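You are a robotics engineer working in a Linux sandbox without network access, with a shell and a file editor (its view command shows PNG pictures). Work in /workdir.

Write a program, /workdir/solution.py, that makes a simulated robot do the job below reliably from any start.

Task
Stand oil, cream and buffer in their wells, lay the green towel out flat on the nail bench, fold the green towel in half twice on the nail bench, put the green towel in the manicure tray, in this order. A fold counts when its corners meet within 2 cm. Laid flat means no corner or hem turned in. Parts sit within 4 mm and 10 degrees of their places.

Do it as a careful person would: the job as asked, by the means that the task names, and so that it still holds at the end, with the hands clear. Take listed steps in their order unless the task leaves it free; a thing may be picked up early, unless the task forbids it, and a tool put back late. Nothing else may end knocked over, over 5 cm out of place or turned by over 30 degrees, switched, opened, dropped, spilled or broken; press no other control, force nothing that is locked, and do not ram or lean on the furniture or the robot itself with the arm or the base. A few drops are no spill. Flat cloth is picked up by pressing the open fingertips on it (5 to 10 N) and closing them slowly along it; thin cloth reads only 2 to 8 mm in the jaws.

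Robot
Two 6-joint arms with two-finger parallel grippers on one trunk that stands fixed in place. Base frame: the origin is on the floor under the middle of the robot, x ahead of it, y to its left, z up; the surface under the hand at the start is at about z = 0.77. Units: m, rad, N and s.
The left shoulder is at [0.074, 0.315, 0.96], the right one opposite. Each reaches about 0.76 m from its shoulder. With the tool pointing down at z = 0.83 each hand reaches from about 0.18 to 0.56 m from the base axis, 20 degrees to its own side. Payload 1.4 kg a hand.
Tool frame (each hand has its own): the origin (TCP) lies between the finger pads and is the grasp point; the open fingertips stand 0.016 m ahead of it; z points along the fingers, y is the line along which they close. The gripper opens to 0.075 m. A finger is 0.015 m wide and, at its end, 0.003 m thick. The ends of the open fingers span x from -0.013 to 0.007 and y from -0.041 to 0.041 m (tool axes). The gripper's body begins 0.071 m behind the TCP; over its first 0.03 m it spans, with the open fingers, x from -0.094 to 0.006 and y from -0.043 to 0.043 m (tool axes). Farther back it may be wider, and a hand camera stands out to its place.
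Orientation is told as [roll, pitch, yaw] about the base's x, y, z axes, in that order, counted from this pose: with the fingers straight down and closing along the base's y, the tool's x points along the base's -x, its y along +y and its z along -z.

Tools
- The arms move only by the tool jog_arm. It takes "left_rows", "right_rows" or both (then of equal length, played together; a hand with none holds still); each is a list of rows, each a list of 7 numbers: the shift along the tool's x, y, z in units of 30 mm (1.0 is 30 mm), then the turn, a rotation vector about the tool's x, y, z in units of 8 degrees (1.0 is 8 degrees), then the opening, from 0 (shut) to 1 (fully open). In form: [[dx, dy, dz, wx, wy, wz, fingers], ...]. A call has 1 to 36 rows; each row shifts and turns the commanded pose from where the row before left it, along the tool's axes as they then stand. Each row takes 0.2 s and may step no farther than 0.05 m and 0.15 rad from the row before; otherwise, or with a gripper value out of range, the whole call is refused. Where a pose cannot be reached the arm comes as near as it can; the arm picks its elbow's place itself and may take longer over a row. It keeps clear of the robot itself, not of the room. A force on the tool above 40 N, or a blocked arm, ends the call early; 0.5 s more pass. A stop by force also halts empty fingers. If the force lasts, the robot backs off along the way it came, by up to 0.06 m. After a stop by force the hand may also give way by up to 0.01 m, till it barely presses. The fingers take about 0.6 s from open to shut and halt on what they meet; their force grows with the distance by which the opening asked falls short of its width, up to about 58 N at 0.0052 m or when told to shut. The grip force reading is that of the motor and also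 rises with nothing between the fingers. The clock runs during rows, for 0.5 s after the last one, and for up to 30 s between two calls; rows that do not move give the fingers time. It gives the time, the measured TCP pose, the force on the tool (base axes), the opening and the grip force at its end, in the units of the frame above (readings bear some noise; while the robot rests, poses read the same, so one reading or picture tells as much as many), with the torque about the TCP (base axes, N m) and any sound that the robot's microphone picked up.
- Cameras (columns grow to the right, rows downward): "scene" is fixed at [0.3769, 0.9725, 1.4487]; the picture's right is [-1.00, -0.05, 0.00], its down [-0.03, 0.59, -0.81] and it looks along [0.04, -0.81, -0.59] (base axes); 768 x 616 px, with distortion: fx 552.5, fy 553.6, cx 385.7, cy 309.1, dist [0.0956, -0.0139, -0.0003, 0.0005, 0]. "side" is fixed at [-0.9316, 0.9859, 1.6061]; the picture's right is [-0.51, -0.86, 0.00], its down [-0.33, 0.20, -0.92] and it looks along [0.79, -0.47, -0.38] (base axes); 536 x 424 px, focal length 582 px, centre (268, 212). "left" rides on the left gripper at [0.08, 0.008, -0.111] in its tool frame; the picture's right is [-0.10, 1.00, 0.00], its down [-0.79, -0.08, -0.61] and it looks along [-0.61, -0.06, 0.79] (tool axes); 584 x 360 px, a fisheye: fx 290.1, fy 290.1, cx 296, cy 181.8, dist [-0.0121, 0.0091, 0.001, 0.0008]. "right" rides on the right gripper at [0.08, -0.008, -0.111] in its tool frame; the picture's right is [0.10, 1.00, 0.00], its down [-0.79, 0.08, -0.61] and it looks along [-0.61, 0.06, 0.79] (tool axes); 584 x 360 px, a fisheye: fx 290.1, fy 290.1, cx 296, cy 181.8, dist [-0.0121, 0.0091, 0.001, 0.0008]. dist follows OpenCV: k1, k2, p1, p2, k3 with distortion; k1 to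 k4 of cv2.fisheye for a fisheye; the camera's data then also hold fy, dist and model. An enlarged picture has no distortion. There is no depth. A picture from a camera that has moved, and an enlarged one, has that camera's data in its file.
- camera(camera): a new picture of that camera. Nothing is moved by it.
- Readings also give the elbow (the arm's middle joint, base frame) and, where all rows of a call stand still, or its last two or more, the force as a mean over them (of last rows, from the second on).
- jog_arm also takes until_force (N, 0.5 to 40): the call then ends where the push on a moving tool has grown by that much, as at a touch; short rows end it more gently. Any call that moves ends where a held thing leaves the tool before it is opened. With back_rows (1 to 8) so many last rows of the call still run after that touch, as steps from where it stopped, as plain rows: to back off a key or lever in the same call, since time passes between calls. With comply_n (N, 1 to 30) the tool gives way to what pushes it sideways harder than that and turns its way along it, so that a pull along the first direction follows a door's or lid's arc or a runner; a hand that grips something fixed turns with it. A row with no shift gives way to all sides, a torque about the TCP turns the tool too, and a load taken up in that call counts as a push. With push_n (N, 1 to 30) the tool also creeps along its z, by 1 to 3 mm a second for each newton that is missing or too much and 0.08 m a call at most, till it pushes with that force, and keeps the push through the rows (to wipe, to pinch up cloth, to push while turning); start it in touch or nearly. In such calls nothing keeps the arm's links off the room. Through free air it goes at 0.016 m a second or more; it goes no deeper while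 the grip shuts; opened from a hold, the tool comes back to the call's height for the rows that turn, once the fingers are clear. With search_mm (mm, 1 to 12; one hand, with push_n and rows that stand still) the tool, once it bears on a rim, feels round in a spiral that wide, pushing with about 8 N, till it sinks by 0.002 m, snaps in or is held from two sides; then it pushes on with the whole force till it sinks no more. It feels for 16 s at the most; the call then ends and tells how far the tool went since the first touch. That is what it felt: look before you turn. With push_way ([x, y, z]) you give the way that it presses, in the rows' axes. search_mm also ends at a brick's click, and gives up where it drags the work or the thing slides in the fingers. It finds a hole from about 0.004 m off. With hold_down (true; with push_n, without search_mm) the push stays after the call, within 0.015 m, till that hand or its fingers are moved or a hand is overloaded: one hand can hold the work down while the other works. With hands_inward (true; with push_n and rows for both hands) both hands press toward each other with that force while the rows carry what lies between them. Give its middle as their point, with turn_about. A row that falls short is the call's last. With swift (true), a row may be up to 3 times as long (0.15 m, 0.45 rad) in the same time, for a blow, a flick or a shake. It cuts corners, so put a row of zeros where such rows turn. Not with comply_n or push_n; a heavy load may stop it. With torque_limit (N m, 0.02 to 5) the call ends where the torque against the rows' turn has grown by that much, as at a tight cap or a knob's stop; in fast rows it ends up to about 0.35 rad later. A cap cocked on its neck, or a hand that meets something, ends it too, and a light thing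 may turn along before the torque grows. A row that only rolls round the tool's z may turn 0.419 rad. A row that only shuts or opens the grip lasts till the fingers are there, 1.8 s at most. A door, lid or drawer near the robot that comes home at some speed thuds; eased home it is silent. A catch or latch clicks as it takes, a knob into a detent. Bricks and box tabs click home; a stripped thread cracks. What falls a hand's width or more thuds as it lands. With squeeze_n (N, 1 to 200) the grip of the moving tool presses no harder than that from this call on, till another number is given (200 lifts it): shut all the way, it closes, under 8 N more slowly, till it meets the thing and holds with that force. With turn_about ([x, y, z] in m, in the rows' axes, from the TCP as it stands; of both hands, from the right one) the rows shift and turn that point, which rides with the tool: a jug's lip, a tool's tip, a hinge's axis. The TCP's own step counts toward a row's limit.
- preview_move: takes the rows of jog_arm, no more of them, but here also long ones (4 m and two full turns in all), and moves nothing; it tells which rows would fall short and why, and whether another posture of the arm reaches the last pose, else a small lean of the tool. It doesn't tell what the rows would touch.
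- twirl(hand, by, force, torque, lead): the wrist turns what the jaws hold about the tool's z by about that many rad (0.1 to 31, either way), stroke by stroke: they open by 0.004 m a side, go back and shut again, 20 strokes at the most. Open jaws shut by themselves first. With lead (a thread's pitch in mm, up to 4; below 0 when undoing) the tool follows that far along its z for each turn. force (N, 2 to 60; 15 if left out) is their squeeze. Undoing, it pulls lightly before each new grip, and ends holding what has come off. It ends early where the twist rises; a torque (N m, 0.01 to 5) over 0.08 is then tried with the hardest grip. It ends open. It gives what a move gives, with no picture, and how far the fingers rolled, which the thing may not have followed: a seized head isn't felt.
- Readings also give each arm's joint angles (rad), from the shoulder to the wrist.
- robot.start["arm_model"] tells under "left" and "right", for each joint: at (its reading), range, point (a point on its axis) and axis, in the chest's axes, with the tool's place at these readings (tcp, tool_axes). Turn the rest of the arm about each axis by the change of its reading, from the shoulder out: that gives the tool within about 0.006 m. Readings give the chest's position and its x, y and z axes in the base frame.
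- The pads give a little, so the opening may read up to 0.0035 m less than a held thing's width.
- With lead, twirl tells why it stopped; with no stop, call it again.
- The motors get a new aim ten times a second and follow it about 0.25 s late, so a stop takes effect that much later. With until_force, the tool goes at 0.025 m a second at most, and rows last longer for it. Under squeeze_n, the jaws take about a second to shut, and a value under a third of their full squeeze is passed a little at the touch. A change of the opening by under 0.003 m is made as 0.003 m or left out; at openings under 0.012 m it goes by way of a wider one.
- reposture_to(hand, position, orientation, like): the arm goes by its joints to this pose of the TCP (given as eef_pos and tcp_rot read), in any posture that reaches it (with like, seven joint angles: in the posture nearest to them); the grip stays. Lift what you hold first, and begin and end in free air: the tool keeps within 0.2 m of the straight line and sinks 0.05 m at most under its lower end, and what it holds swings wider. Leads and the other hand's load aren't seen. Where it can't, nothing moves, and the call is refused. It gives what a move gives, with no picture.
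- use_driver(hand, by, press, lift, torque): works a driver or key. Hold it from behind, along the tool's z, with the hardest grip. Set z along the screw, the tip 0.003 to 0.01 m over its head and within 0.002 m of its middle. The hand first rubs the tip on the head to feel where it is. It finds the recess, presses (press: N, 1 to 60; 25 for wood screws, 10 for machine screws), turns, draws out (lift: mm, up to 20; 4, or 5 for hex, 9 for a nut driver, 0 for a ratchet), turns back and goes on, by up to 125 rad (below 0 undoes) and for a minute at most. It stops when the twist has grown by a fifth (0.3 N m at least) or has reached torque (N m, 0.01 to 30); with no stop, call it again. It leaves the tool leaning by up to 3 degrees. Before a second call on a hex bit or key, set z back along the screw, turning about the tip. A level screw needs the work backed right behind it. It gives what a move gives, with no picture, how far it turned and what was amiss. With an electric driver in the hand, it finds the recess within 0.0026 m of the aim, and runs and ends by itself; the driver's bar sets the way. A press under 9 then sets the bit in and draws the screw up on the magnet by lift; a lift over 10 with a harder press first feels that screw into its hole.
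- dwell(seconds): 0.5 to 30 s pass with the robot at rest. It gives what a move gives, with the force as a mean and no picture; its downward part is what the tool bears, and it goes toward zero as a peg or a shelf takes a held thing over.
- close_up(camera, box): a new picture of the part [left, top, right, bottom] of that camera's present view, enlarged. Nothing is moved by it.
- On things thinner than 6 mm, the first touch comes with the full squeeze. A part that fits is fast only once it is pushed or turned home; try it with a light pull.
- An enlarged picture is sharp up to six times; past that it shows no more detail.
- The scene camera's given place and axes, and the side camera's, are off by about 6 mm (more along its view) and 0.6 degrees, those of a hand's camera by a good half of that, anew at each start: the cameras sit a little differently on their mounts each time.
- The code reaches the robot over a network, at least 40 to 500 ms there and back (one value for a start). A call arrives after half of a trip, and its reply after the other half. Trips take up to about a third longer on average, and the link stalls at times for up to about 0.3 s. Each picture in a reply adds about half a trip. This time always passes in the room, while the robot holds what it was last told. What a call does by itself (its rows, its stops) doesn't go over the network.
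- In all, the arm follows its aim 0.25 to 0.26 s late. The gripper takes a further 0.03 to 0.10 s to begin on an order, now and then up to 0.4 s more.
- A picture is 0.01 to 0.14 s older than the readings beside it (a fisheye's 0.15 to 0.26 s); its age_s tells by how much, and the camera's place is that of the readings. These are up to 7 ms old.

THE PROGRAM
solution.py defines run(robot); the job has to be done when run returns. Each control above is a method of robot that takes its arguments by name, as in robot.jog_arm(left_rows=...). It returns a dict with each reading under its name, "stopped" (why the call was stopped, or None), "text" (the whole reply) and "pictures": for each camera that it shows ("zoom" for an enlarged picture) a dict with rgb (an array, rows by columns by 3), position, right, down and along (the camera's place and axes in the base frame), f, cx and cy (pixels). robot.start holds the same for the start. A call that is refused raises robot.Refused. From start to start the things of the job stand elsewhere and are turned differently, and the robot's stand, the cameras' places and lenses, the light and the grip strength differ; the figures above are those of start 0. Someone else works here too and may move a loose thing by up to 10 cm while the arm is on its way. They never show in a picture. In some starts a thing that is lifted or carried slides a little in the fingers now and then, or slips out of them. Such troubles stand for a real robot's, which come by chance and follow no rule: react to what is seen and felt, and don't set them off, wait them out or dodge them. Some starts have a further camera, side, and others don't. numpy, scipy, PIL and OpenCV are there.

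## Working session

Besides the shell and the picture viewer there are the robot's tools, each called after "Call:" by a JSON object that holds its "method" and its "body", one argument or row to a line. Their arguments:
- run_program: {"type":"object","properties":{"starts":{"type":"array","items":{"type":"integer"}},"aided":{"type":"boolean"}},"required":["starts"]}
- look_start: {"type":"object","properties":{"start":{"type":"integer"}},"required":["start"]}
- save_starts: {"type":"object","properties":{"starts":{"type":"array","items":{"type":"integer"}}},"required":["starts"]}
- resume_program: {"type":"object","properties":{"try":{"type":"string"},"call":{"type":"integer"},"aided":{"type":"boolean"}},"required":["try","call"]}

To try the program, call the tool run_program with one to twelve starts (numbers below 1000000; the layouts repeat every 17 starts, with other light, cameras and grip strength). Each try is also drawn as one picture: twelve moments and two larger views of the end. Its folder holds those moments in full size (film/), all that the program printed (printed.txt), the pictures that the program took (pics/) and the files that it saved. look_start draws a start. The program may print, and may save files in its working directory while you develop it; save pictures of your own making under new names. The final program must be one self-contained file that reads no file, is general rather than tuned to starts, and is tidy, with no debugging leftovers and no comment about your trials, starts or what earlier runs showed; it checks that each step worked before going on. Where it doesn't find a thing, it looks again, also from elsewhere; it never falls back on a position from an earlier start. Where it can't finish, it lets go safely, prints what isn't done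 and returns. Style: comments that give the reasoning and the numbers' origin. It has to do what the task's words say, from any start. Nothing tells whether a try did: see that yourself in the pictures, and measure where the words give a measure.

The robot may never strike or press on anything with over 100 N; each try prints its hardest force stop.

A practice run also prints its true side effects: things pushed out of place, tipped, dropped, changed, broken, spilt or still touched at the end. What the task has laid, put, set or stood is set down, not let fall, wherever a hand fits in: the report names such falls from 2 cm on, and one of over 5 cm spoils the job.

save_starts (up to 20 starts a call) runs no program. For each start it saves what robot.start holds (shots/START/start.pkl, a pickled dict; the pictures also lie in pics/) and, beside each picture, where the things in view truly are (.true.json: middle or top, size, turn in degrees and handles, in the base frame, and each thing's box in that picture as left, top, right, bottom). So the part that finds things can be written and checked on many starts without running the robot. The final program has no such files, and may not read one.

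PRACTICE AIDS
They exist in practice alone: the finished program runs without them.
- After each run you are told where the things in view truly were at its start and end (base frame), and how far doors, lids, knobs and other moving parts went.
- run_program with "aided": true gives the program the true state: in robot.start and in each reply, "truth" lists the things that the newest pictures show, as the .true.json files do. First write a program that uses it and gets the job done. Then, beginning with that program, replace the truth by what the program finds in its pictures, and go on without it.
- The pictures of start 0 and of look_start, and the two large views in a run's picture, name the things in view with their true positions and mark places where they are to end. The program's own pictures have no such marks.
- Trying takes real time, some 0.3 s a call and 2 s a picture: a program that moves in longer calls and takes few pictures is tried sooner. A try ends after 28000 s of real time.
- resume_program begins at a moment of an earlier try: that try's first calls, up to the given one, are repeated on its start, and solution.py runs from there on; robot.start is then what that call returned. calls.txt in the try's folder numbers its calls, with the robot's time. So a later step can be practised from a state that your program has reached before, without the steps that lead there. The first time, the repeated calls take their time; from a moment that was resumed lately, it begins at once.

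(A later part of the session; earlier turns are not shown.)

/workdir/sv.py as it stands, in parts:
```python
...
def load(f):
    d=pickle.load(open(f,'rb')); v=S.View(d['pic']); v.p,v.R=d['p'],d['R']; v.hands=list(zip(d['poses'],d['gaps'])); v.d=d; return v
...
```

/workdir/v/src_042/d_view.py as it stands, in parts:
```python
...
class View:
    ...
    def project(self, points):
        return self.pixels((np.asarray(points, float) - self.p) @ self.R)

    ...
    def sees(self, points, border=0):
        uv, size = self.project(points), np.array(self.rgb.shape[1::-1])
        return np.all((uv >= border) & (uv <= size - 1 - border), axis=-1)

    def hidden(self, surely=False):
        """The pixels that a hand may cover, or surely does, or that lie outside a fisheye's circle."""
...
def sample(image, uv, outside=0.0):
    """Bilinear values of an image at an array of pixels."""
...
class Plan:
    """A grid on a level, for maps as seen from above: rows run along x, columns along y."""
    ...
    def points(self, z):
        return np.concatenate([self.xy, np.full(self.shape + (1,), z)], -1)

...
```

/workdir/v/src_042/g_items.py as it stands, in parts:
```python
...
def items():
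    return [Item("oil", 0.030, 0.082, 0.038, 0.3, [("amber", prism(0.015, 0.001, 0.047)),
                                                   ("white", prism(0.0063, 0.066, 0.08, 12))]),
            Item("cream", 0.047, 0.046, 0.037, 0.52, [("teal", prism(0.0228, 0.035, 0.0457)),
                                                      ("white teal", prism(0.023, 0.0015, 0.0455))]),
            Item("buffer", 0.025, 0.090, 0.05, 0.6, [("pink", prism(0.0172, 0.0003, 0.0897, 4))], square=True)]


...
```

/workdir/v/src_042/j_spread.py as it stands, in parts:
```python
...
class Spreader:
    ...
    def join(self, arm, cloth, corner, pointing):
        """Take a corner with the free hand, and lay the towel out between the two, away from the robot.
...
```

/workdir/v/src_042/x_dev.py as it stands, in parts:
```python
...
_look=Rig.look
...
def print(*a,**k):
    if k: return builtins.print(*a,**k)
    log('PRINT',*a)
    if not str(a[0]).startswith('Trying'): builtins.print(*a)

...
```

```bash
cd /workdir; cat src/f_cal.py; cat src/e_tray.py; ls runs/042_start87 runs/042_start87/pics | head -50; cat big.py
```

```text
# ---------------------------------------------------------------------------------------- calibration

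class Calibration:
    """Brings both arms and the scene camera into one frame, from what each camera sees of the tray."""

    # Expected sizes (rad, m). Arm: six joint offsets, shift, then turn and shift of the camera on its mount.
    ARM = [0.006, 0.008, 0.014, 0.04, 0.03, 0.03] + [0.012, 0.008, 0.005] + [0.006] * 3 + [0.003] * 3
    SCENE = [0.012] * 3 + [0.008] * 3
    TRAY = [0.1, 0.1, 0.1]

    def __init__(self, rig, tray):
        self.rig, self.first, self.tray = rig, tray, tray
        self.sizes = np.array(self.ARM * 2 + self.SCENE + self.TRAY)
        self.x = np.zeros(len(self.sizes))
        self.seen = []

    def apply(self, x):
        for arm, part in zip(self.rig.arms, (x[:15], x[15:30])):
            arm.offset, arm.shift, arm.mount_turn, arm.mount_shift = np.split(part, [6, 9, 12])
        self.rig.scene_turn, self.rig.scene_shift = x[30:33], x[33:36]
        self.tray = Tray(self.first.p[:2] + x[36:38], self.first.yaw + x[38])

    def look(self, arm, turn, shift):
        """Take a picture, from a camera that is off by so much at the most, and use it if it fits the others."""
        view = self.rig.look(arm, None if arm else self.tray.box(0.02, 0.09))
        count, information = search_camera(view, self.tray, turn, shift)
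        # What the joint model leaves unexplained from pose to pose: about 0.15 degrees and 0.7 mm.
        spread = np.linalg.inv(information + 1e-3 * np.eye(6)) + np.diag([0.0025] * 3 + [0.0007] * 3) ** 2
        self.seen.append((view, self.tray, view.p, view.R, np.linalg.cholesky(np.linalg.inv(spread)).T))
        fit = least_squares(lambda u: np.r_[self.misses(u * self.sizes).ravel(), u], self.x / self.sizes, max_nfev=8)
        # Sound pictures miss the joint fit by up to 4 of their standard deviations, wrong matches by 8 or more.
        worst = np.linalg.norm(self.misses(fit.x * self.sizes), axis=1).max()
        log(" cal", arm and arm.name, count, "worst %.1f" % worst)
        good = count >= 150 and worst < 5.5
        if good:
            self.x = fit.x * self.sizes
        else:
            self.seen.pop()
        self.apply(self.x)
        return good

    def misses(self, x):
        self.apply(x)
        parts = []
        for view, tray, p_seen, R_seen, weight in self.seen:
            p, R = self.rig.camera_pose(view)
            back = tray.R @ self.tray.R.T
            parts.append(weight @ np.r_[vec_of(back @ R @ R_seen.T), tray.p + back @ (p - self.tray.p) - p_seen])
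        return np.array(parts)


def find_tray(rig):
    """The tray and the picture it was found in: the scene camera's, or failing that the left hand's."""
    for arm in (None, rig.left, None):
        if arm:
            rig.travel({arm: (np.array([0.3, 0.3, 1.02]), aim(0.0, 0.3))}, rest=2)
        else:
            rig.park()
        view = rig.look(arm)
        tray, support = search_tray(view)
        log("tray", mm(tray.p), round(np.degrees(tray.yaw)), "support %.2f" % support)
        if support > 0.2:
            return tray, view
    raise Trouble("the manicure tray is not in sight")


def track_tray(rig, tray):
    """The tray as it stands now, and an enlarged picture of it and its surroundings from the scene camera."""
    for _ in range(3):
        rig.park()
        view = rig.look(None, tray.box(0.07, 0.1))
        given = copy.copy(view)
        count, _ = search_camera(view, tray, 0.012, 0.01)
        ends = given.on_level(view.project(tray.to_base([[-0.1, 0, 0], [0.1, 0, 0]])), Tray.TOP)
        now = Tray(ends.mean(0), heading(ends[1] - ends[0]))
        log(' tray', count, mm(now.p - tray.p), round(np.degrees(wrap(now.yaw - tray.yaw)), 2))
        if count >= 150 and np.abs(now.box(0) - tray.box(0)).max() < 0.002:
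            return tray, view
        tray = now if count >= 150 else find_tray(rig)[0]
    raise Trouble("the manicure tray cannot be made out")


def calibrate(rig):
    """Calibrate arms and cameras on the tray. Returns the tray and the pictures taken on the way."""
    # Each hand looks from three sides, so that the errors of its joints can be told apart; further places stand
    # by for pictures that do not fit. Given as x and y from the tray's middle, height, yaw and lean.
    stations = {rig.left: [(-0.04, 0.0, 0.97, 0, 12), (-0.04, -0.07, 0.96, 45, 15), (-0.08, -0.28, 0.95, 5, 15),
                           (-0.06, 0.04, 0.99, -25, 15), (-0.07, -0.14, 0.98, 25, 15)],
                rig.right: [(-0.03, -0.2, 0.96, 50, 15), (0.0, -0.22, 0.93, 15, 30), (-0.08, -0.3, 0.95, 75, 10),
                            (-0.06, -0.17, 0.98, 35, 20), (-0.05, -0.26, 0.97, 60, 20)]}
    for _ in range(3):
        tray, first = find_tray(rig)
        calibration, views = Calibration(rig, tray), [first]
        for arm in rig.arms:
            arm.fence = tray.p[:2] + [Tray.MIRROR, -0.25]   # until the mirror is seen: all that lies behind the tray
        rig.park()
        calibration.look(None, 0.015, 0.01)
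        for arm, places in stations.items():
            fitted = 0
            for dx, dy, z, yaw, least in places:
                p, yaw = at(tray.p[:2] + [dx, dy], z), np.radians(yaw)
                lean = arm.least_lean(p, yaw, np.radians(least), np.radians(least + 40))
                if fitted < 3 and lean is not None:
                    rig.travel({arm: (p, aim(yaw, lean))}, rest=2)
                    fitted += calibration.look(arm, *((0.06, 0.012) if fitted else (0.2, 0.03)))
            rig.park(arm)
        # The tray is the gauge, so it must have stood still: the scene camera has to agree with itself.
        views += [seen[0] for seen in calibration.seen]
        if calibration.look(None, 0.015, 0.01) and all(sum(v.arm is arm for v in views) >= 2 for arm in rig.arms):
            for view in views:
                view.p, view.R = rig.camera_pose(view)
            for arm in rig.arms:
                arm.fence[0] = calibration.tray.p[0] + Tray.MIRROR
            return calibration.tray, views
    raise Trouble("the cameras cannot be calibrated on the tray")

# ----------------------------------------------------------------------------------------------- tray

class Tray:
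    """The manicure tray: its place, and the edges of its top face, measured in enlarged pictures.

    Its own x runs along the row of wells, its y from the open part to the wells; z = 0 is the top face.
    """

    TOP, FLOOR = BENCH_Z + 0.022, BENCH_Z + 0.006
    DEPTH = TOP - FLOOR
    HALF = np.array([0.136, 0.138])
    MIRROR = 0.158      # so far beyond the tray's middle the room is free of the mirror behind it
    OPEN_MIDDLE, OPEN_HALF = np.array([0.0, -0.030]), np.array([0.130, 0.102])
    WELLS = {"oil": (-0.085, 0.105), "cream": (0.0, 0.105), "buffer": (0.085, 0.105)}
    WELL_HALF = {"oil": 0.0157, "cream": 0.0237, "buffer": 0.0132}

    def __init__(self, xy, yaw):
        self.p, self.yaw = at(xy, self.TOP), yaw
        self.R = rot_z(yaw)

    def to_base(self, own):
        own = np.asarray(own, float)
        return self.p + (at(own, 0) if own.shape == (2,) else own) @ self.R.T

    def to_own(self, xy):
        return (np.asarray(xy)[..., :2] - self.p[:2]) @ self.R[:2, :2]

    def box(self, margin, height=0.0):
        return self.to_base([[sx * (self.HALF[0] + margin), sy * (self.HALF[1] + margin), z]
                             for sx in (-1, 1) for sy in (-1, 1) for z in (0, height)])

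    def well(self, name):
        return at(self.to_base(self.WELLS[name]), self.FLOOR)

    def level(self, xy):
        """The height at which a thing would stand at these places: NaN on the rims, where nothing can."""
        own = self.to_own(xy)
        block = (abs(own[:, 0]) < self.HALF[0]) & (abs(own[:, 1] - 0.105) < 0.025)
        return np.select([np.all(abs(own - self.OPEN_MIDDLE) < self.OPEN_HALF - 0.008, 1), block,
                          np.any(abs(own) > self.HALF + 0.008, 1)], [self.FLOOR, self.TOP, BENCH_Z], np.nan)

    def solids(self):
        """The three rims and the block with the wells."""
        (x, y), back = self.HALF, self.OPEN_MIDDLE[1] + self.OPEN_HALF[1]
        parts = [((x - 0.003, 0), (0.003, y)), ((0.003 - x, 0), (0.003, y)), ((0, 0.003 - y), (x, 0.003)),
                 ((0, (back + y) / 2), (x, (y - back) / 2))]
        return [Solid(self.to_base(middle), self.TOP, half, self.yaw) for middle, half in parts]

    @classmethod
    def edges(cls):
        """Points on the top face's edges, and at each the direction into the face."""
        points, inward = [], []

        def rectangle(middle, half, sign, step):
            for axis, end in itertools.product((0, 1), (-1, 1)):
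                normal = np.eye(2)[axis] * end
                for s in np.arange(-half[1 - axis] + step, half[1 - axis] - step / 2, step):
                    points.append(np.asarray(middle) + normal * half[axis] + np.eye(2)[1 - axis] * s)
                    inward.append(sign * normal)

        rectangle((0, 0), cls.HALF, -1, 0.005)
        rectangle(cls.OPEN_MIDDLE, cls.OPEN_HALF, 1, 0.005)
        rectangle(cls.WELLS["buffer"], [cls.WELL_HALF["buffer"]] * 2, 1, 0.002)
        for name in ("oil", "cream"):
            for angle in np.arange(0, 2 * np.pi, 0.002 / cls.WELL_HALF[name]):
                points.append(cls.WELLS[name] + cls.WELL_HALF[name] * way(angle))
                inward.append(way(angle))
        return tuple(np.c_[np.array(a), np.zeros(len(a))] for a in (points, inward))


TRAY_EDGE, TRAY_INWARD = Tray.edges()


def paleness(view, sigma):
    """High on the tray's top face, which is brighter than its walls and less red than the bench; NaN off wood."""
    r, g, b = np.moveaxis(blurred(view.rgb, sigma) + 8, -1, 0)
    wood = (r > 1.04 * b) & (g > 0.98 * b) & (r > 0.95 * g) & (r > 50)
    return np.where(wood, 2 * np.log(g) - np.log(r), np.nan).astype(np.float32)


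def edge_support(inside, outside):
    """How well pairs of samples on the two sides of the model's edges agree with it, from 0 to 1."""
    return np.nansum(np.clip(inside - outside, -0.15, 0.25), -1) / (0.25 * inside.shape[-1])


def search_tray(view):
    """The best place for the tray anywhere on the bench, to about 2 mm and 1 degree, and its support."""
    plan = Plan((0.1, -0.5), (0.95, 0.85), 0.002)
    image = plan.draw(view, paleness(view, 0.7), Tray.TOP, np.nan)
    # For each of 16 directions, a map of the step that an edge facing that way would have here.
    cells = np.stack(np.indices(plan.shape)[::-1], -1).astype(float)
    steps = [np.nan_to_num(np.clip(sample(image, cells + 1.3 * way(a)[::-1], np.nan)
                                   - sample(image, cells - 1.6 * way(a)[::-1], np.nan), -0.15, 0.25))
             for a in np.arange(16) * np.pi / 8]
    reach = 100
    rows, columns = plan.shape[0] - 2 * reach, plan.shape[1] - 2 * reach
    best = (-1.0, None)
    for yaw in np.radians(np.arange(0, 360, 2)):
        R = rot_z(yaw)
        total = np.zeros((rows, columns), np.float32)
        for point, inward in zip(TRAY_EDGE[::3] @ R.T, TRAY_INWARD[::3] @ R.T):
            i, j = np.round(point[:2] / plan.step).astype(int) + reach
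            total += steps[int(round(heading(inward) / (np.pi / 8))) % 16][i:i + rows, j:j + columns]
        cell = np.unravel_index(np.argmax(total), total.shape)
        if total[cell] > best[0]:
            best = total[cell], Tray(plan.place(np.add(cell, reach)), yaw)
    return best[1], best[0] / (0.25 * len(TRAY_EDGE[::3]))


def match_edges(image, uv, normal, reach):
    """Near each pixel, the place where the image rises most along its normal, and a weight for that rise."""
    offsets = np.arange(-reach - 1, reach + 1.01, 0.25)
    profile = sample(image, uv[:, None] + offsets[None, :, None] * normal[:, None], np.nan)
    rise, offsets = np.nan_to_num(profile[:, 8:] - profile[:, :-8]), offsets[4:-4]
    peak = np.zeros(rise.shape, bool)
    peak[:, 1:-1] = (rise[:, 1:-1] >= rise[:, :-2]) & (rise[:, 1:-1] > rise[:, 2:])
    best = np.argmax(peak * np.minimum(rise, 0.3) * np.exp(-0.5 * (offsets / reach) ** 2), 1)
    strength = (peak * rise)[np.arange(len(uv)), best] * np.isfinite(profile).all(1)
    return uv + offsets[best][:, None] * normal, np.minimum(strength / 0.15, 1) * (strength > 0.04)


def fit_camera(view, tray, reaches=(5, 3, 2, 2), turn=0.05, shift=0.02):
    """Move the camera till the tray's edges fit the picture, starting this far off at the most.

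    Returns how many edge points fit, and the information matrix of the camera's turn and shift (base axes).
    """
    image = paleness(view, 0.8)
    points, inward = tray.to_base(TRAY_EDGE), TRAY_INWARD @ tray.R.T
    for reach in reaches:
        uv = view.project(points)
        normal = unit(view.project(points + 1e-4 * np.cross(inward, UP)) - uv)[:, ::-1] * [1, -1]
        normal *= np.sign(np.sum(normal * (view.project(points + 1e-4 * inward) - uv), 1))[:, None]
        uv, weight = match_edges(image, uv, normal, reach)

        def misses(x):
            seen = view.pixels((points - view.p - x[3:]) @ (rot_vec(x[:3]) @ view.R))
            return np.r_[weight * np.sum((seen - uv) * normal, 1), 0.3 * x[:3] / turn, 0.3 * x[3:] / shift]

        fit = least_squares(misses, np.zeros(6), loss="cauchy", f_scale=0.15 * reach + 0.1,
                            x_scale=[1, 1, 1, 0.3, 0.3, 0.3], max_nfev=12)
        view.R, view.p = rot_vec(fit.x[:3]) @ view.R, view.p + fit.x[3:]
    good = (weight > 0) & (abs(fit.fun[:-6]) < 0.6 * weight)
    # Neighbouring points share their errors, so each counts as 1 px rather than the 0.3 px it scatters.
    return int(good.sum()), fit.jac[:-6].T @ fit.jac[:-6]


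def search_camera(view, tray, turn, shift):
    """Fit a hand camera whose pose is still off by up to this turn and shift, from several first guesses."""
    image = paleness(view, 1.5)
    pairs = [tray.to_base(TRAY_EDGE[::3] + d * TRAY_INWARD[::3]) for d in (0.0025, -0.003)]
    pivot = tray.p - view.p
    rng = np.random.default_rng(0)
    # A guess turns the view (which slides the picture) and swings the camera round the tray (which warps it).
    step = 0.003 / np.linalg.norm(pivot)
    grid = step * np.arange(-round(turn / step), round(turn / step) + 1)
    turns = rot_vec(np.array([[a, b, 0] for a in grid for b in grid]) @ view.R.T)
    guesses = []
    for k in range(24):
        swing = rot_vec(rng.normal(size=3) * turn / 3 * (k > 0))
        p = tray.p - swing @ pivot + unit(pivot) * rng.normal() * shift / 3 * (k > 0)
        axes = turns @ swing @ view.R
        support = edge_support(*[sample(image, view.pixels((points - p) @ axes), np.nan) for points in pairs])
        guesses.append((support.max(), p, axes[np.argmax(support)]))
    fits = []
    for _, view.p, view.R in sorted(guesses, key=lambda g: -g[0])[:4]:
        fits.append(fit_camera(view, tray) + (view.p, view.R))
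    count, information, view.p, view.R = max(fits, key=lambda f: f[0])
    return count, information

runs/042_start87:
calls.txt
film
film.png
log.txt
pics
printed.txt
s001_find_tray.pkl
s002_look.pkl
s003_look.pkl
s004_look.pkl
s005_look.pkl
s006_look.pkl
s007_look.pkl
s008_look.pkl
s009_look.pkl
s010_look.pkl
s011_look.pkl
s012_find_tray.pkl
s013_look.pkl
s014_look.pkl
s015_look.pkl
s016_look.pkl
s017_look.pkl
s018_look.pkl
s019_look.pkl
s020_look.pkl
s021_look.pkl
s022_look.pkl
s023_find_tray.pkl
s024_look.pkl
s025_look.pkl
s026_look.pkl
s027_look.pkl
s028_look.pkl
s029_look.pkl
s030_look.pkl
s031_look.pkl
s032_look.pkl
s033_look.pkl
solution.py

runs/042_start87/pics:
000_left.json
000_left.png
000_right.json
000_right.png
000_scene.json
000_scene.png
000_side.json
"big.py cols width file...: raw pictures, larger"
import sys
from sv import *
ims=[]; W=int(sys.argv[2])
for pat in sys.argv[3:]:
  for f in sorted(glob.glob('runs/'+pat+'*.pkl')):
    v=load(f); t=v.d['towel']; z=W/v.rgb.shape[1]; im=cv2.resize(v.rgb,None,fx=z,fy=z,interpolation=cv2.INTER_AREA if z<1 else cv2.INTER_CUBIC)
    if t:
        C=np.array(t['own_corners'])@v.d['gauge'][0].T+v.d['gauge'][1]
        for k,q in enumerate(v.project(C)*z): cv2.putText(im,str(k),(int(q[0])-3,int(q[1])+4),0,0.4,(255,0,0),1)
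    cv2.putText(im,f[5:-4],(4,14),0,0.45,(255,255,0),1); ims.append(im[:int(W*0.85)])
save(grid(ims,int(sys.argv[1])),'a.png'); print(len(ims))
```

```bash
cd /workdir; python3 big.py 3 584 042_start87/s003 042_start87/s006 042_start87/s007 042_start87/s008 042_start87/s009 042_start87/s010; cp v/a.png v/b.png; cat sv.py; cat src/h_cloth.py
```

```text
6
import glob,pickle,numpy as np,cv2
from tools import *
import solution as S
def load(f):
    d=pickle.load(open(f,'rb')); v=S.View(d['pic']); v.p,v.R=d['p'],d['R']; v.hands=list(zip(d['poses'],d['gaps'])); v.d=d; return v
def top(v,low=(0.22,-0.42),high=(0.75,0.35),step=0.0015):
    plan=S.Plan(low,high,step); return plan,plan.draw(v,np.where(v.hidden()[...,None],0,v.rgb).astype(np.uint8),0.773)
def cloth_im(c,low=(0.22,-0.5),high=(0.8,0.35)):
    "top view of a Cloth: nearest camera's colours, unseen blue, outline red; up = +x, left = +y"
    P=c.plan; im=np.zeros(P.shape+(3,),np.uint8); near=np.full(P.shape,np.inf)
    for v in c.views:
        ok=np.isfinite(P.draw(v,np.where(v.hidden(),np.float32('nan'),np.float32(0)),c.z,np.nan)); d=np.where(ok,np.linalg.norm(P.xy-v.p[:2],axis=-1),np.inf)
        im[d<near]=P.draw(v,v.rgb,c.z)[d<near]; near=np.minimum(near,d)
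    im[c.unseen]=(0,0,90); ij=np.round((c.outline-P.low)/P.step).astype(int); im[ij[:,0],ij[:,1]]=(255,0,0)
    a=((np.array(low)-P.low)/P.step).astype(int); b=((np.array(high)-P.low)/P.step).astype(int)
    return im[a[0]:b[0],a[1]:b[1]][::-1,::-1].copy()


# -------------------------------------------------------------------------------------- seeing the towel

LONG, SHORT = 0.40, 0.27    # the towel's sides, measured in pictures of it lying flat
CLOTH_Z = BENCH_Z + 0.003   # the top of one layer


def greenness(view):
    """Above zero on the towel. Its green exceeds its red by 6 to 25 %; on wood, white and grey it does not."""
    r, g, b = np.moveaxis(blurred(view.rgb, 0.8), -1, 0)
    return np.minimum((g - r) / (g + r + 20), (g - b) / (g + b + 20) + 0.02) - 0.02


def left_of(v):
    return np.stack([-np.asarray(v)[..., 1], np.asarray(v)[..., 0]], -1)


def turn_between(a, b):
    """The angle by which the direction b lies to the left of a."""
    return np.arctan2(np.sum(left_of(a) * b, -1), np.sum(np.asarray(a) * b, -1))


class Cloth:
    """The towel's outline from above, as far as some pictures show it."""

    plan = Plan((0.12, -0.72), (0.9, 0.66), 0.0015)
    PITCH = 0.002   # the spacing of the points on the rim

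    def __init__(self, views, z=CLOTH_Z):
        # Each spot is taken from the nearest camera that sees it.
        nearest, green = np.full(self.plan.shape, np.inf), np.full(self.plan.shape, np.nan)
        for view in views:
            image = self.plan.draw(view, np.where(view.hidden(), np.float32("nan"), greenness(view)), z, np.nan)
            away = np.where(np.isnan(image), np.inf, np.linalg.norm(self.plan.xy - view.p[:2], axis=-1))
            green, nearest = np.where(away < nearest, image, green), np.minimum(away, nearest)
        self.views, self.z = views, z
        self.unseen = ndimage.binary_dilation(np.isnan(green), iterations=2)
        green = ndimage.binary_opening(green > 0, iterations=1)
        # A finger may cut the towel in two in the picture, so pieces count as one across narrow hidden strips.
        near = ndimage.distance_transform_edt(~green) < 0.03 / self.plan.step
        labels, count = ndimage.label(green | (near & self.unseen))
        sizes = np.bincount(labels[green], minlength=count + 1)
        self.mask = ndimage.binary_fill_holes(green & (labels == np.argmax(sizes)))
        self.area = self.mask.sum() * self.plan.step ** 2
        self.inside = ndimage.distance_transform_edt(self.mask) * self.plan.step
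        bare = ndimage.binary_dilation(~self.mask & ~self.unseen, iterations=2)
        self.outline = self.plan.xy[self.mask & bare & (self.inside < 1.1 * self.plan.step)]

    def extreme(self, direction, near=None, within=1.0):
        """The outline's farthest point in a direction, of those within some distance of a place."""
        points = self.outline
        if near is not None:
            points = points[np.linalg.norm(points - near, axis=1) < within]
        if len(points) < 20:
            raise Lost("the towel is not where it was expected")
        reach = points @ unit(direction)
        return points[reach > reach.max() - 0.001].mean(0)

    def border(self, xy, direction, band):
        """Where the towel ends on a line from a place on it, from the outline within a band on either side of it."""
        along, aside = ((self.outline - xy) @ np.c_[direction, left_of(direction)]).T
        ends = along[(abs(aside) < band) & (along > 0.012)]
        if len(ends) < 5:
            raise Lost("the towel is not where it was expected")
        return xy + direction * np.median(ends)

    def centre(self, xy, direction, band):
        """The middle between the towel's two borders on a line."""
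        return (self.border(xy, direction, band) + self.border(xy, -direction, band)) / 2

    def rectangle(self):
        """The corners of the least rectangle round the towel: near left, near right, far right, far left."""
        if len(self.outline) < 20:
            raise Lost("the towel is not in sight")
        box = cv2.boxPoints(cv2.minAreaRect((self.outline * 1000).astype(np.float32))) / 1000
        box = box[np.argsort([heading(c - box.mean(0)) for c in box])]
        return np.roll(box, -np.argmax(box @ [-1, 1]), axis=0)

    def box_corner(self, about, outward, ahead):
        """Where the towel ends in two directions at right angles, close to a corner that lies about there."""
        about = self.extreme(outward + ahead, about, 0.04)
        own = (self.outline - about) @ np.c_[outward, ahead]
        return about + np.percentile(own[np.linalg.norm(own, axis=1) < 0.045], 93, axis=0) @ [outward, ahead]

    def notch(self, outward, ahead):
        """How far two layers' corners are apart along ahead, where each sticks out one way and leaves a notch."""
        out, up = ((self.plan.xy[self.mask] - self.extreme(outward + ahead)) @ np.c_[outward, ahead]).T
        # How far ahead the towel reaches on each line across its end: the nearer layer's corner makes a step in that.
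        lines = out[abs(up) < 0.03].max() - np.arange(0.003, 0.024, 0.001)
        reach = np.array([up[abs(out - line) < 0.001].max() for line in lines])
        return (reach[5:] - reach[:-5]).max()

    def rims(self):
        """The stretches of the outline that are in plain sight, as evenly spaced points with the towel on their left."""
        unsure = ndimage.binary_dilation(self.unseen, iterations=1)
        for contour in cv2.findContours(self.mask.astype(np.uint8), cv2.RETR_EXTERNAL, cv2.CHAIN_APPROX_NONE)[0]:
            cells = contour[:, 0, ::-1]
            seen = ~unsure[tuple(cells.T)]
            # A rim that is seen all round is gone round twice, so that no corner falls on its ends.
            order = np.tile(np.arange(len(cells)), 2) if seen.all() else np.roll(np.arange(len(cells)), -np.argmin(seen))
            labels, count = ndimage.label(seen[order])
            for label in range(1, count + 1):
                points = ndimage.gaussian_filter1d(self.plan.place(cells[order[labels == label]]), 1.0, axis=0)
                marks = np.r_[0, np.cumsum(np.linalg.norm(np.diff(points, axis=0), axis=1))]
                steps = np.arange(0, marks[-1], self.PITCH)
                yield np.c_[np.interp(steps, marks, points[:, 0]), np.interp(steps, marks, points[:, 1])]

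    @staticmethod
    def bends(rim, reach):
        """How far a rim turns left at each point, between its stretches from 6 mm to so many points either side."""
        k = np.arange(reach, len(rim) - reach)
        turns = np.zeros(len(rim))
        turns[k] = turn_between(rim[k - 3] - rim[k - reach], rim[k + reach] - rim[k + 3])
        return turns

    def free_corners(self):
        """The corners that lie free, with straight hems at about a right angle: place, way it points, and both rims."""
        found = []
        for rim in self.rims():
            sharp, wide = self.bends(rim, 7), self.bends(rim, 22)
            for k in np.flatnonzero((sharp == ndimage.maximum_filter1d(sharp, 21)) & (abs(wide - np.pi / 2) < 0.4)):
                legs = rim[k::-1], rim[k:]
                bulge = max(abs((leg[3:23] - leg[3]) @ left_of(unit(leg[22] - leg[3]))).max() for leg in legs)
                if sharp[k] > 0.8 and bulge < 0.004:
                    found.append((rim[k], -unit(sum(unit(leg[22] - leg[3]) for leg in legs)), legs))
        return found

    def line_strength(self, start, direction):
        """How plainly a hem's shadow runs on across the towel from a place, within 15 degrees of a direction."""
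        best = 0.0
        for view in self.views:
            shade = np.where(view.hidden(), np.float32("nan"), np.log(blurred(view.rgb, 0.7).sum(-1) + 30))
            for turn in np.radians(np.arange(-15, 16, 3)):
                along = way(heading(direction) + turn)
                xy = start + np.arange(0.012, 0.055, 0.002)[:, None, None] * along \
                    + np.arange(-0.008, 0.0081, 0.001)[:, None] * left_of(along)
                strip = sample(shade, view.project(np.dstack([xy, np.full(xy.shape[:2], self.z + 0.004)])), np.nan)
                strip = strip[np.isfinite(strip).all(1) & (self.plan.value(self.mask, xy) > 0.5).all(1)]
                if len(strip) > 6:
                    best = max(best, abs(np.median(strip[:, 3:] - strip[:, :-3], axis=0)).max())
        return best

    def uncovered(self, leg, sign, length):
        """Whether the hem that a rim starts along lies on top for so far; sign is 1 if the towel is on its left.

        Where two flaps cross, the outline has a notch, and the upper one's hem is seen to run on.
        """
        leg = leg[:int(length / self.PITCH)]
        turns = sign * self.bends(leg, 10)
        events = np.flatnonzero((abs(turns) > 0.45) & (abs(turns) == ndimage.maximum_filter1d(abs(turns), 15)))
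        if not len(events):
            return True
        k = events[0]
        if turns[k] > 0:
            return k * self.PITCH > 0.6 * length
        own, other = (self.line_strength(leg[k], leg[k + 2 * s] - leg[k + 10 * s]) for s in (-1, 1))
        log('  notch', mm(leg[k]), 'own %.3f other %.3f' % (own, other))
        return own > other

    def hem_toward(self, grip):
        """A free corner whose long hem runs to a hand that holds its other end, with the way it points; or None."""
        options = []
        for corner, pointing, legs in self.free_corners():
            length = dist(corner, grip)
            for leg, sign in zip(legs, (-1, 1)):
                # A short hem is 0.27 m at the most, and the diagonal lies 0.6 rad or more off both hems.
                turn = abs(turn_between(leg[22] - leg[3], grip - corner))
                if 0.28 < length < LONG and turn < 0.4 and self.uncovered(leg, sign, length - 0.1):
                    log('  hem?', mm(corner), mm(length), 'turn %.2f' % turn)
                    options.append((turn, corner, pointing))
        return min(options, key=lambda option: option[0])[1:] if options else None
```

View /workdir/v/b.png

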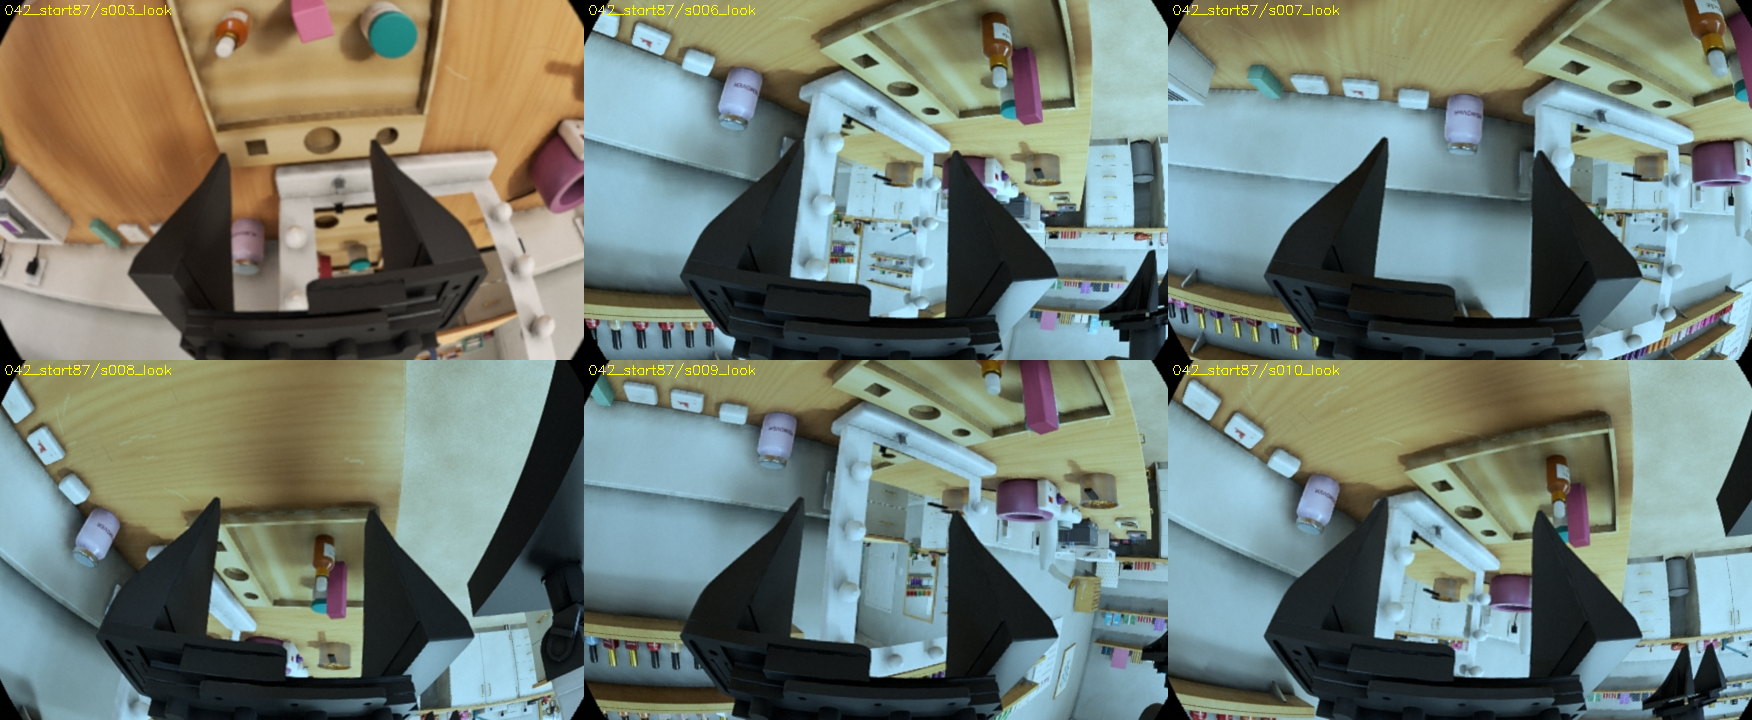

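```bash
cd /workdir; cat src/d_view.py; sed -n 1,186p src/c_rig.py | grep -n "def look" -A32; cat src/x_dev.py | sed -n 1,143p | grep -n "def snap" -A22
```

```text
# ------------------------------------------------------------------------------------------- pictures

class View:
    """A picture with its camera: p is the camera's place, the columns of R are its right, down and along."""

    def __init__(self, picture):
        self.picture, self.rgb = picture, picture["rgb"]
        self.p = np.array(picture["position"], float)
        self.R = Rotation.from_matrix(np.array([picture[k] for k in ("right", "down", "along")]).T).as_matrix()
        self.f = np.array([picture["f"], picture.get("fy", picture["f"])])
        self.c = np.array([picture["cx"], picture["cy"]])
        self.model, self.k = picture.get("model"), picture.get("dist")

    def copy(self):
        return View(self.picture)

    def pixels(self, c):
        """Pixels of points given in the camera's own axes."""
        k = self.k
        if self.model == "fisheye":
            r = np.hypot(c[..., 0], c[..., 1]) + 1e-12
            t = np.arctan2(r, c[..., 2])
            t2 = t * t
            xy = c[..., :2] * (t * (1 + t2 * (k[0] + t2 * (k[1] + t2 * (k[2] + t2 * k[3])))) / r)[..., None]
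        else:
            xy = c[..., :2] / np.maximum(c[..., 2:], 1e-6)
            if self.model == "radial":
                x, y = xy[..., 0], xy[..., 1]
                r2 = np.minimum(x * x + y * y, 2.0)
                g = 1 + r2 * (k[0] + r2 * (k[1] + r2 * k[4]))
                xy = np.stack([x * g + 2 * k[2] * x * y + k[3] * (r2 + 2 * x * x),
                               y * g + k[2] * (r2 + 2 * y * y) + 2 * k[3] * x * y], -1)
        return xy * self.f + self.c

    def project(self, points):
        return self.pixels((np.asarray(points, float) - self.p) @ self.R)

    def rays(self, uv):
        """Unit directions, in base axes, of the rays through pixels."""
        goal = (np.asarray(uv, float) - self.c) / self.f
        xy = goal.copy()
        for _ in range(8):
            if self.model == "fisheye":
                t = np.linalg.norm(xy, axis=-1, keepdims=True)
                c = np.concatenate([unit(xy) * np.sin(t), np.cos(t)], -1)
            else:
                c = np.concatenate([xy, np.ones_like(xy[..., :1])], -1)
            xy = xy + goal - (self.pixels(c) - self.c) / self.f
        return unit(c) @ self.R.T

    def on_level(self, uv, z):
        """Where the rays through pixels meet the level z."""
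        d = self.rays(uv)
        return self.p + d * (z - self.p[2]) / d[..., 2:]

    def sees(self, points, border=0):
        uv, size = self.project(points), np.array(self.rgb.shape[1::-1])
        return np.all((uv >= border) & (uv <= size - 1 - border), axis=-1)

    def hidden(self, surely=False):
        """The pixels that a hand may cover, or surely does, or that lie outside a fisheye's circle."""
        mask = np.zeros(self.rgb.shape[:2], np.uint8)
        for (p, R), gap in self.hands:
            for block in hand_blocks(gap):
                c = (p + block @ R.T - self.p) @ self.R
                if c[:, 2].min() > 0.01:
                    cv2.fillConvexPoly(mask, cv2.convexHull(np.clip(self.pixels(c), -5e3, 5e3).astype(np.int32)), 1)
        # The blocks are a few pixels off; what is as dark as the hand and close to them belongs to it too.
        grown = lambda image, size: cv2.dilate(image.astype(np.uint8), np.ones((size, size), np.uint8)) > 0
        red = blurred(self.rgb, 1.0)[..., 0]
        dark = (np.ptp(blurred(self.rgb, 1.0), axis=-1) < 0.25 * red + 4) & (red < 0.5 * np.percentile(red, 80))
        mask = grown(dark & grown(mask, 9), 3) if surely else grown(mask, 7) | grown(dark & grown(mask, 31), 7)
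        if self.model == "fisheye":
            rows, columns = np.indices(mask.shape)
            mask |= np.hypot(columns - self.c[0], rows - self.c[1]) > self.f[0]
        return mask


def sample(image, uv, outside=0.0):
    """Bilinear values of an image at an array of pixels."""
    uv = np.clip(uv, -1e4, 1e4).astype(np.float32)
    shape, count = uv.shape[:-1], uv[..., 0].size
    flat = np.concatenate([uv.reshape(-1, 2), np.zeros((-count % 1024, 2), np.float32)]).reshape(-1, 1024, 2)
    values = cv2.remap(image, flat, None, cv2.INTER_LINEAR, borderMode=cv2.BORDER_CONSTANT,
                       borderValue=(outside,) * 4)
    return values.reshape((-1,) + image.shape[2:])[:count].reshape(shape + image.shape[2:])


def blurred(image, sigma):
    return cv2.GaussianBlur(image.astype(np.float32), (0, 0), sigma)


class Plan:
    """A grid on a level, for maps as seen from above: rows run along x, columns along y."""

    def __init__(self, low, high, step):
        self.low, self.step = np.array(low, float), step
        self.xy = np.stack(np.meshgrid(np.arange(low[0], high[0], step), np.arange(low[1], high[1], step),
                                       indexing="ij"), -1)
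        self.shape = self.xy.shape[:2]

    def points(self, z):
        return np.concatenate([self.xy, np.full(self.shape + (1,), z)], -1)

    def draw(self, view, image, z, outside=0.0):
        return sample(image, view.project(self.points(z)), outside)

    def place(self, cells):
        """Base x, y of cells given as (row, column)."""
        return self.low + np.asarray(cells, float) * self.step

    def value(self, image, xy, outside=0.0):
        return sample(image.astype(np.float32), ((np.asarray(xy)[..., :2] - self.low) / self.step)[..., ::-1], outside)

147:    def look(self, arm=None, at_points=None):
148-        """A picture from an arm's camera or the scene camera, enlarged to these points if some are given."""
149-        name = arm.name if arm else "scene"
150-        if at_points is None:
151-            picture = self.robot.camera(camera=name)["pictures"][name]
152-        else:
153-            frame = self.placed(self.scene_frame.copy(), None) if arm is None else self.hand_frame(arm)
154-            uv, size = frame.project(at_points), np.array(frame.rgb.shape[1::-1])
155-            low, high = np.clip(uv.min(0), 0, size - 60), np.clip(uv.max(0), 60, size)
156-            box = [int(low[0]), int(low[1]), int(high[0]), int(high[1])]
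157-            picture = self.robot.close_up(camera=name, box=box)["pictures"]["zoom"]
158-        return self.placed(View(picture), arm)
159-
160-    def hand_frame(self, arm):
161-        """The view that the arm's camera has now, without taking a picture."""
162-        start = self.robot.start
163-        view = View(start["pictures"][arm.name])
164-        p, R = Arm(arm.name, start).reading
165-        view.p, view.R = arm.reading[0] + arm.reading[1] @ R.T @ (view.p - p), arm.reading[1] @ R.T @ view.R
166-        return self.placed(view, arm)
167-
168-    def placed(self, view, arm):
169-        """Put a picture's camera where the calibration says it truly is."""
170-        view.arm = arm
171-        if arm is None:
172-            view.given = view.p, view.R
173-        else:
174-            p, R = arm.reading
175-            view.q, view.given = arm.q, (R.T @ (view.p - p), R.T @ view.R)
176-        view.p, view.R = self.camera_pose(view)
177-        view.hands = [(a.pose(), a.gap) for a in self.arms]
178-        return view
179-
83:def snap(rig,tag,arm=None,pts=None):
84-    if SNAP: TAG.append(tag); rig.look(arm,pts)
85-    return ''
86-SNAP=False
87-def resume_any(robot,n,call=0):
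88-    st=pickle.load(open('/workdir/shots/%d/start.pkl'%n,'rb')); rig=RIG[0]=Rig(Rec(robot,st,call)); rig.tray,rig.bench=dev_setup(rig)
89-    rig.take(rig.robot.dwell(seconds=0.5))
90-    for a in rig.arms: a.command=a.q+a.SAG; a.grip=0.0 if a.gap<0.016 else min(a.gap/0.075,1)
91-    return rig
92-
93-NAMES={'oil':'cuticle oil','cream':'hand cream','buffer':'nail buffer'}
94-def true_foot(item):
95-    t=true(NAMES[item.name]); return gauge(t['centre'])-[0,0,item.height/2] if t else None
96-def off_item(item):
97-    t=true(NAMES[item.name])
98-    if not t or item.foot is None: return None
99-    return list(mm(item.foot-true_foot(item)))+([round(np.degrees(wrap(item.yaw-heading(GAUGE[0][:,0])-D(t['yaw']),np.pi/2)),1)] if item.square else [])
100:def snap_item(rig,item,held):
101-    if not true(NAMES[item.name]): return ''
102-    snap(rig,'held',rig.left); p,R=rig.left.pose(); t=true(NAMES[item.name])
103-    return 'true-model %s %s'%(mm(true_foot(item)-p-R@held[0]),{k:v for k,v in t.items() if k not in('name','centre','size','box')})
104-SWEEP=1; TMAX=900
105-
106-def guarded(f):
107-    def run(robot):
108-        try: f(robot)
109-        except Trouble as t:
110-            import traceback; log('TROUBLE',t,[f.name for f in traceback.extract_tb(t.__traceback__)][2:]); print('trouble',t)
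111-        except Exception as e:
112-            import traceback; open('log.txt','a').write(traceback.format_exc()); print('CRASH',repr(e)[:150])
113-        log('end')
114-    return run
115-
116-def keep_sight(item,views,foot,axes,tray):
117-    LOG.append(0); t=true(NAMES[item.name])
118-    keep('g%03d_%s'%(len(LOG),item.name),dict(name=item.name,views=[dict(pic=v.picture,p=v.p,R=v.R,hands=v.hands) for v in views],foot=foot,axes=axes,tray=(tray.p,tray.yaw),true=true_foot(item),t=t)); return ''
119-
120-def pairs():
121-    if not true('green towel'): return ''
122-    C=corners(); return 'pairs '+' '.join('%d%d:%s'%(a,b,np.round(1000*(C[a]-C[b])).astype(int).tolist()) for a,b in itertools.combinations(range(4),2) if dist(C[a],C[b])<0.1)
```

```bash
cd /workdir; cat > t_wb.py <<'E'
from sv import *
import os
def stats(v):
    m=v.hidden(surely=True)&(np.hypot(*(np.indices(v.rgb.shape[:2])-v.c[::-1,None,None]))<v.f[0]*0.9)
    m=cv2.erode(m.astype(np.uint8),np.ones((9,9)))>0
    f=v.rgb[m].astype(float).mean(0)
    xy=S.Plan((0.42,-0.3),(0.62,0.55),0.005).points(0.77).reshape(-1,3); xy=xy[v.sees(xy,5)]; uv=v.project(xy)
    ok=S.sample(v.hidden().astype(np.float32),uv)<0.1; c=S.sample(v.rgb.astype(np.float32),uv[ok])+1
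    return f,np.median(c[:,0]/c[:,1]),np.median(c[:,2]/c[:,1])
for r in sorted(glob.glob('runs/04[12]_*')+glob.glob('runs/038_*')):
    out={}
    for f in sorted(glob.glob(r+'/s0[01]*_look.pkl'))[:10]:
        v=load(f); cam=v.d['cam']
        if cam in ('left','right'):
            fi,a,b=stats(v); out.setdefault(cam,[]).append((fi[0]/fi[1],fi[2]/fi[1],fi[1],a,b))
    print(r[5:],' | '.join('%s fing %.2f±%.2f %.2f±%.2f g %2.0f bench %.2f %.2f'%(k[0],*np.c_[np.median(o,0),np.std(o,0)][:2].ravel(),*np.median(o,0)[2:]) for k,o in out.items()))
E
python3 t_wb.py 2>&1 | tail -30
```

```text
038_start51 l fing 1.05±0.03 0.96±0.03 g 43 bench 1.28 0.65 | r fing 1.12±0.01 0.88±0.01 g 24 bench 1.37 0.70
038_start52 l fing 1.12±0.01 0.92±0.01 g 37 bench 1.35 0.61 | r fing 1.13±0.02 0.91±0.01 g 39 bench 1.28 0.64
038_start57 l fing 1.10±0.03 0.91±0.02 g 32 bench 1.29 0.62 | r fing 1.07±0.01 0.96±0.01 g 42 bench 1.20 0.69
038_start61 l fing 1.07±0.02 0.94±0.01 g 44 bench 1.26 0.64 | r fing 1.11±0.02 0.91±0.02 g 33 bench 1.26 0.68
038_start64 l fing 1.08±0.02 0.90±0.02 g 38 bench 1.33 0.59 | r fing 1.08±0.01 0.89±0.01 g 41 bench 1.17 0.66
041_start68 l fing 1.15±0.01 0.89±0.01 g 48 bench 1.46 0.58 | r fing 1.07±0.03 0.92±0.03 g 35 bench 1.31 0.75
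041_start73 l fing 1.13±0.02 0.88±0.01 g 35 bench 1.37 0.58 | r fing 1.16±0.02 0.87±0.01 g 36 bench 1.35 0.58
041_start77 l fing 1.08±0.02 0.93±0.02 g 37 bench 1.29 0.63 | r fing 1.08±0.01 0.94±0.00 g 36 bench 1.19 0.72
041_start79 l fing 1.10±0.01 0.94±0.02 g 39 bench 1.32 0.65 | r fing 1.13±0.03 0.90±0.03 g 32 bench 1.17 0.72
041_start83 l fing 1.04±0.02 0.92±0.02 g 36 bench 1.28 0.63 | r fing 1.06±0.01 0.94±0.01 g 36 bench 1.28 0.63
041_start84 l fing 1.06±0.02 0.95±0.01 g 40 bench 1.25 0.64 | r fing 1.13±0.02 0.90±0.01 g 40 bench 1.26 0.66
042_start101 l fing 1.06±0.01 0.90±0.01 g 42 bench 1.26 0.59 | r fing 1.13±0.01 0.87±0.00 g 40 bench 1.30 0.60
042_start85 l fing 1.06±0.01 0.94±0.01 g 43 bench 1.27 0.63 | r fing 1.13±0.03 0.93±0.02 g 33 bench 1.29 0.72
042_start87 l fing 1.10±0.02 0.91±0.02 g 36 bench 1.36 0.59 | r fing 0.83±0.02 1.00±0.03 g 29 bench 0.95 0.74
042_start88 l fing 1.06±0.02 0.98±0.01 g 38 bench 1.24 0.67 | r fing 1.05±0.01 0.98±0.01 g 40 bench 1.16 0.74
042_start89 l fing 1.10±0.02 0.92±0.01 g 46 bench 1.29 0.61 | r fing 1.10±0.01 0.91±0.01 g 39 bench 1.23 0.63
042_start90 l fing 1.13±0.01 0.91±0.01 g 44 bench 1.32 0.61 | r fing 1.17±0.02 0.91±0.01 g 43 bench 1.30 0.63
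042_start92 l fing 1.10±0.02 0.93±0.02 g 33 bench 1.31 0.63 | r fing 1.13±0.01 0.90±0.01 g 46 bench 1.29 0.63
042_start93 l fing 1.08±0.02 0.92±0.01 g 49 bench 1.26 0.62 | r fing 1.11±0.02 0.89±0.02 g 38 bench 1.29 0.60
042_start94 l fing 1.05±0.02 0.94±0.01 g 40 bench 1.22 0.66 | r fing 1.10±0.02 0.90±0.01 g 49 bench 1.21 0.68
042_start95 l fing 1.06±0.01 0.95±0.01 g 43 bench 1.24 0.65 | r fing 1.13±0.01 0.91±0.01 g 34 bench 1.25 0.70
042_start97 l fing 1.08±0.02 0.95±0.02 g 36 bench 1.35 0.63 | r fing 1.14±0.02 0.94±0.01 g 30 bench 1.25 0.68
042_start99 l fing 1.09±0.01 0.98±0.01 g 33 bench 1.35 0.64 | r fing 1.13±0.03 0.91±0.02 g 31 bench 1.22 0.72
```

```bash
cd /workdir; ls runs/042_start85/*.pkl | sed -n 8,22p; python3 big.py 3 600 042_start85/s011 042_start85/s012 042_start85/s013 042_start85/s014 042_start85/s015 042_start85/s016; sed -n 20,40p runs/042_start85/calls.txt | cut -c1-200
```

```text
runs/042_start85/s007_look.pkl
runs/042_start85/s008_look.pkl
runs/042_start85/s009_look.pkl
runs/042_start85/s010_track_tray.pkl
runs/042_start85/s011_look.pkl
runs/042_start85/s012_genexpr.pkl
runs/042_start85/s013_look.pkl
runs/042_start85/s014_look.pkl
runs/042_start85/s016_track_tray.pkl
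runs/042_start85/s017_find_tray.pkl
runs/042_start85/s018_track_tray.pkl
runs/042_start85/s019_track_tray.pkl
runs/042_start85/s020_look.pkl
runs/042_start85/s021_track_tray.pkl
runs/042_start85/s022_look.pkl
5
20 48.5 s jog_arm
21 48.6 s camera
22 55.4 s jog_arm
23 55.5 s camera
24 57.4 s jog_arm
25 58.4 s jog_arm
26 59.4 s jog_arm
27 61.2 s jog_arm
28 62.9 s jog_arm
29 66.1 s jog_arm
30 66.2 s camera
31 66.7 s close_up
32 69.5 s jog_arm
33 71.5 s jog_arm
34 72.5 s jog_arm
35 73.5 s jog_arm
36 74.5 s jog_arm
37 75.5 s jog_arm
38 76.5 s jog_arm
39 77.5 s jog_arm
40 78.5 s jog_arm
```

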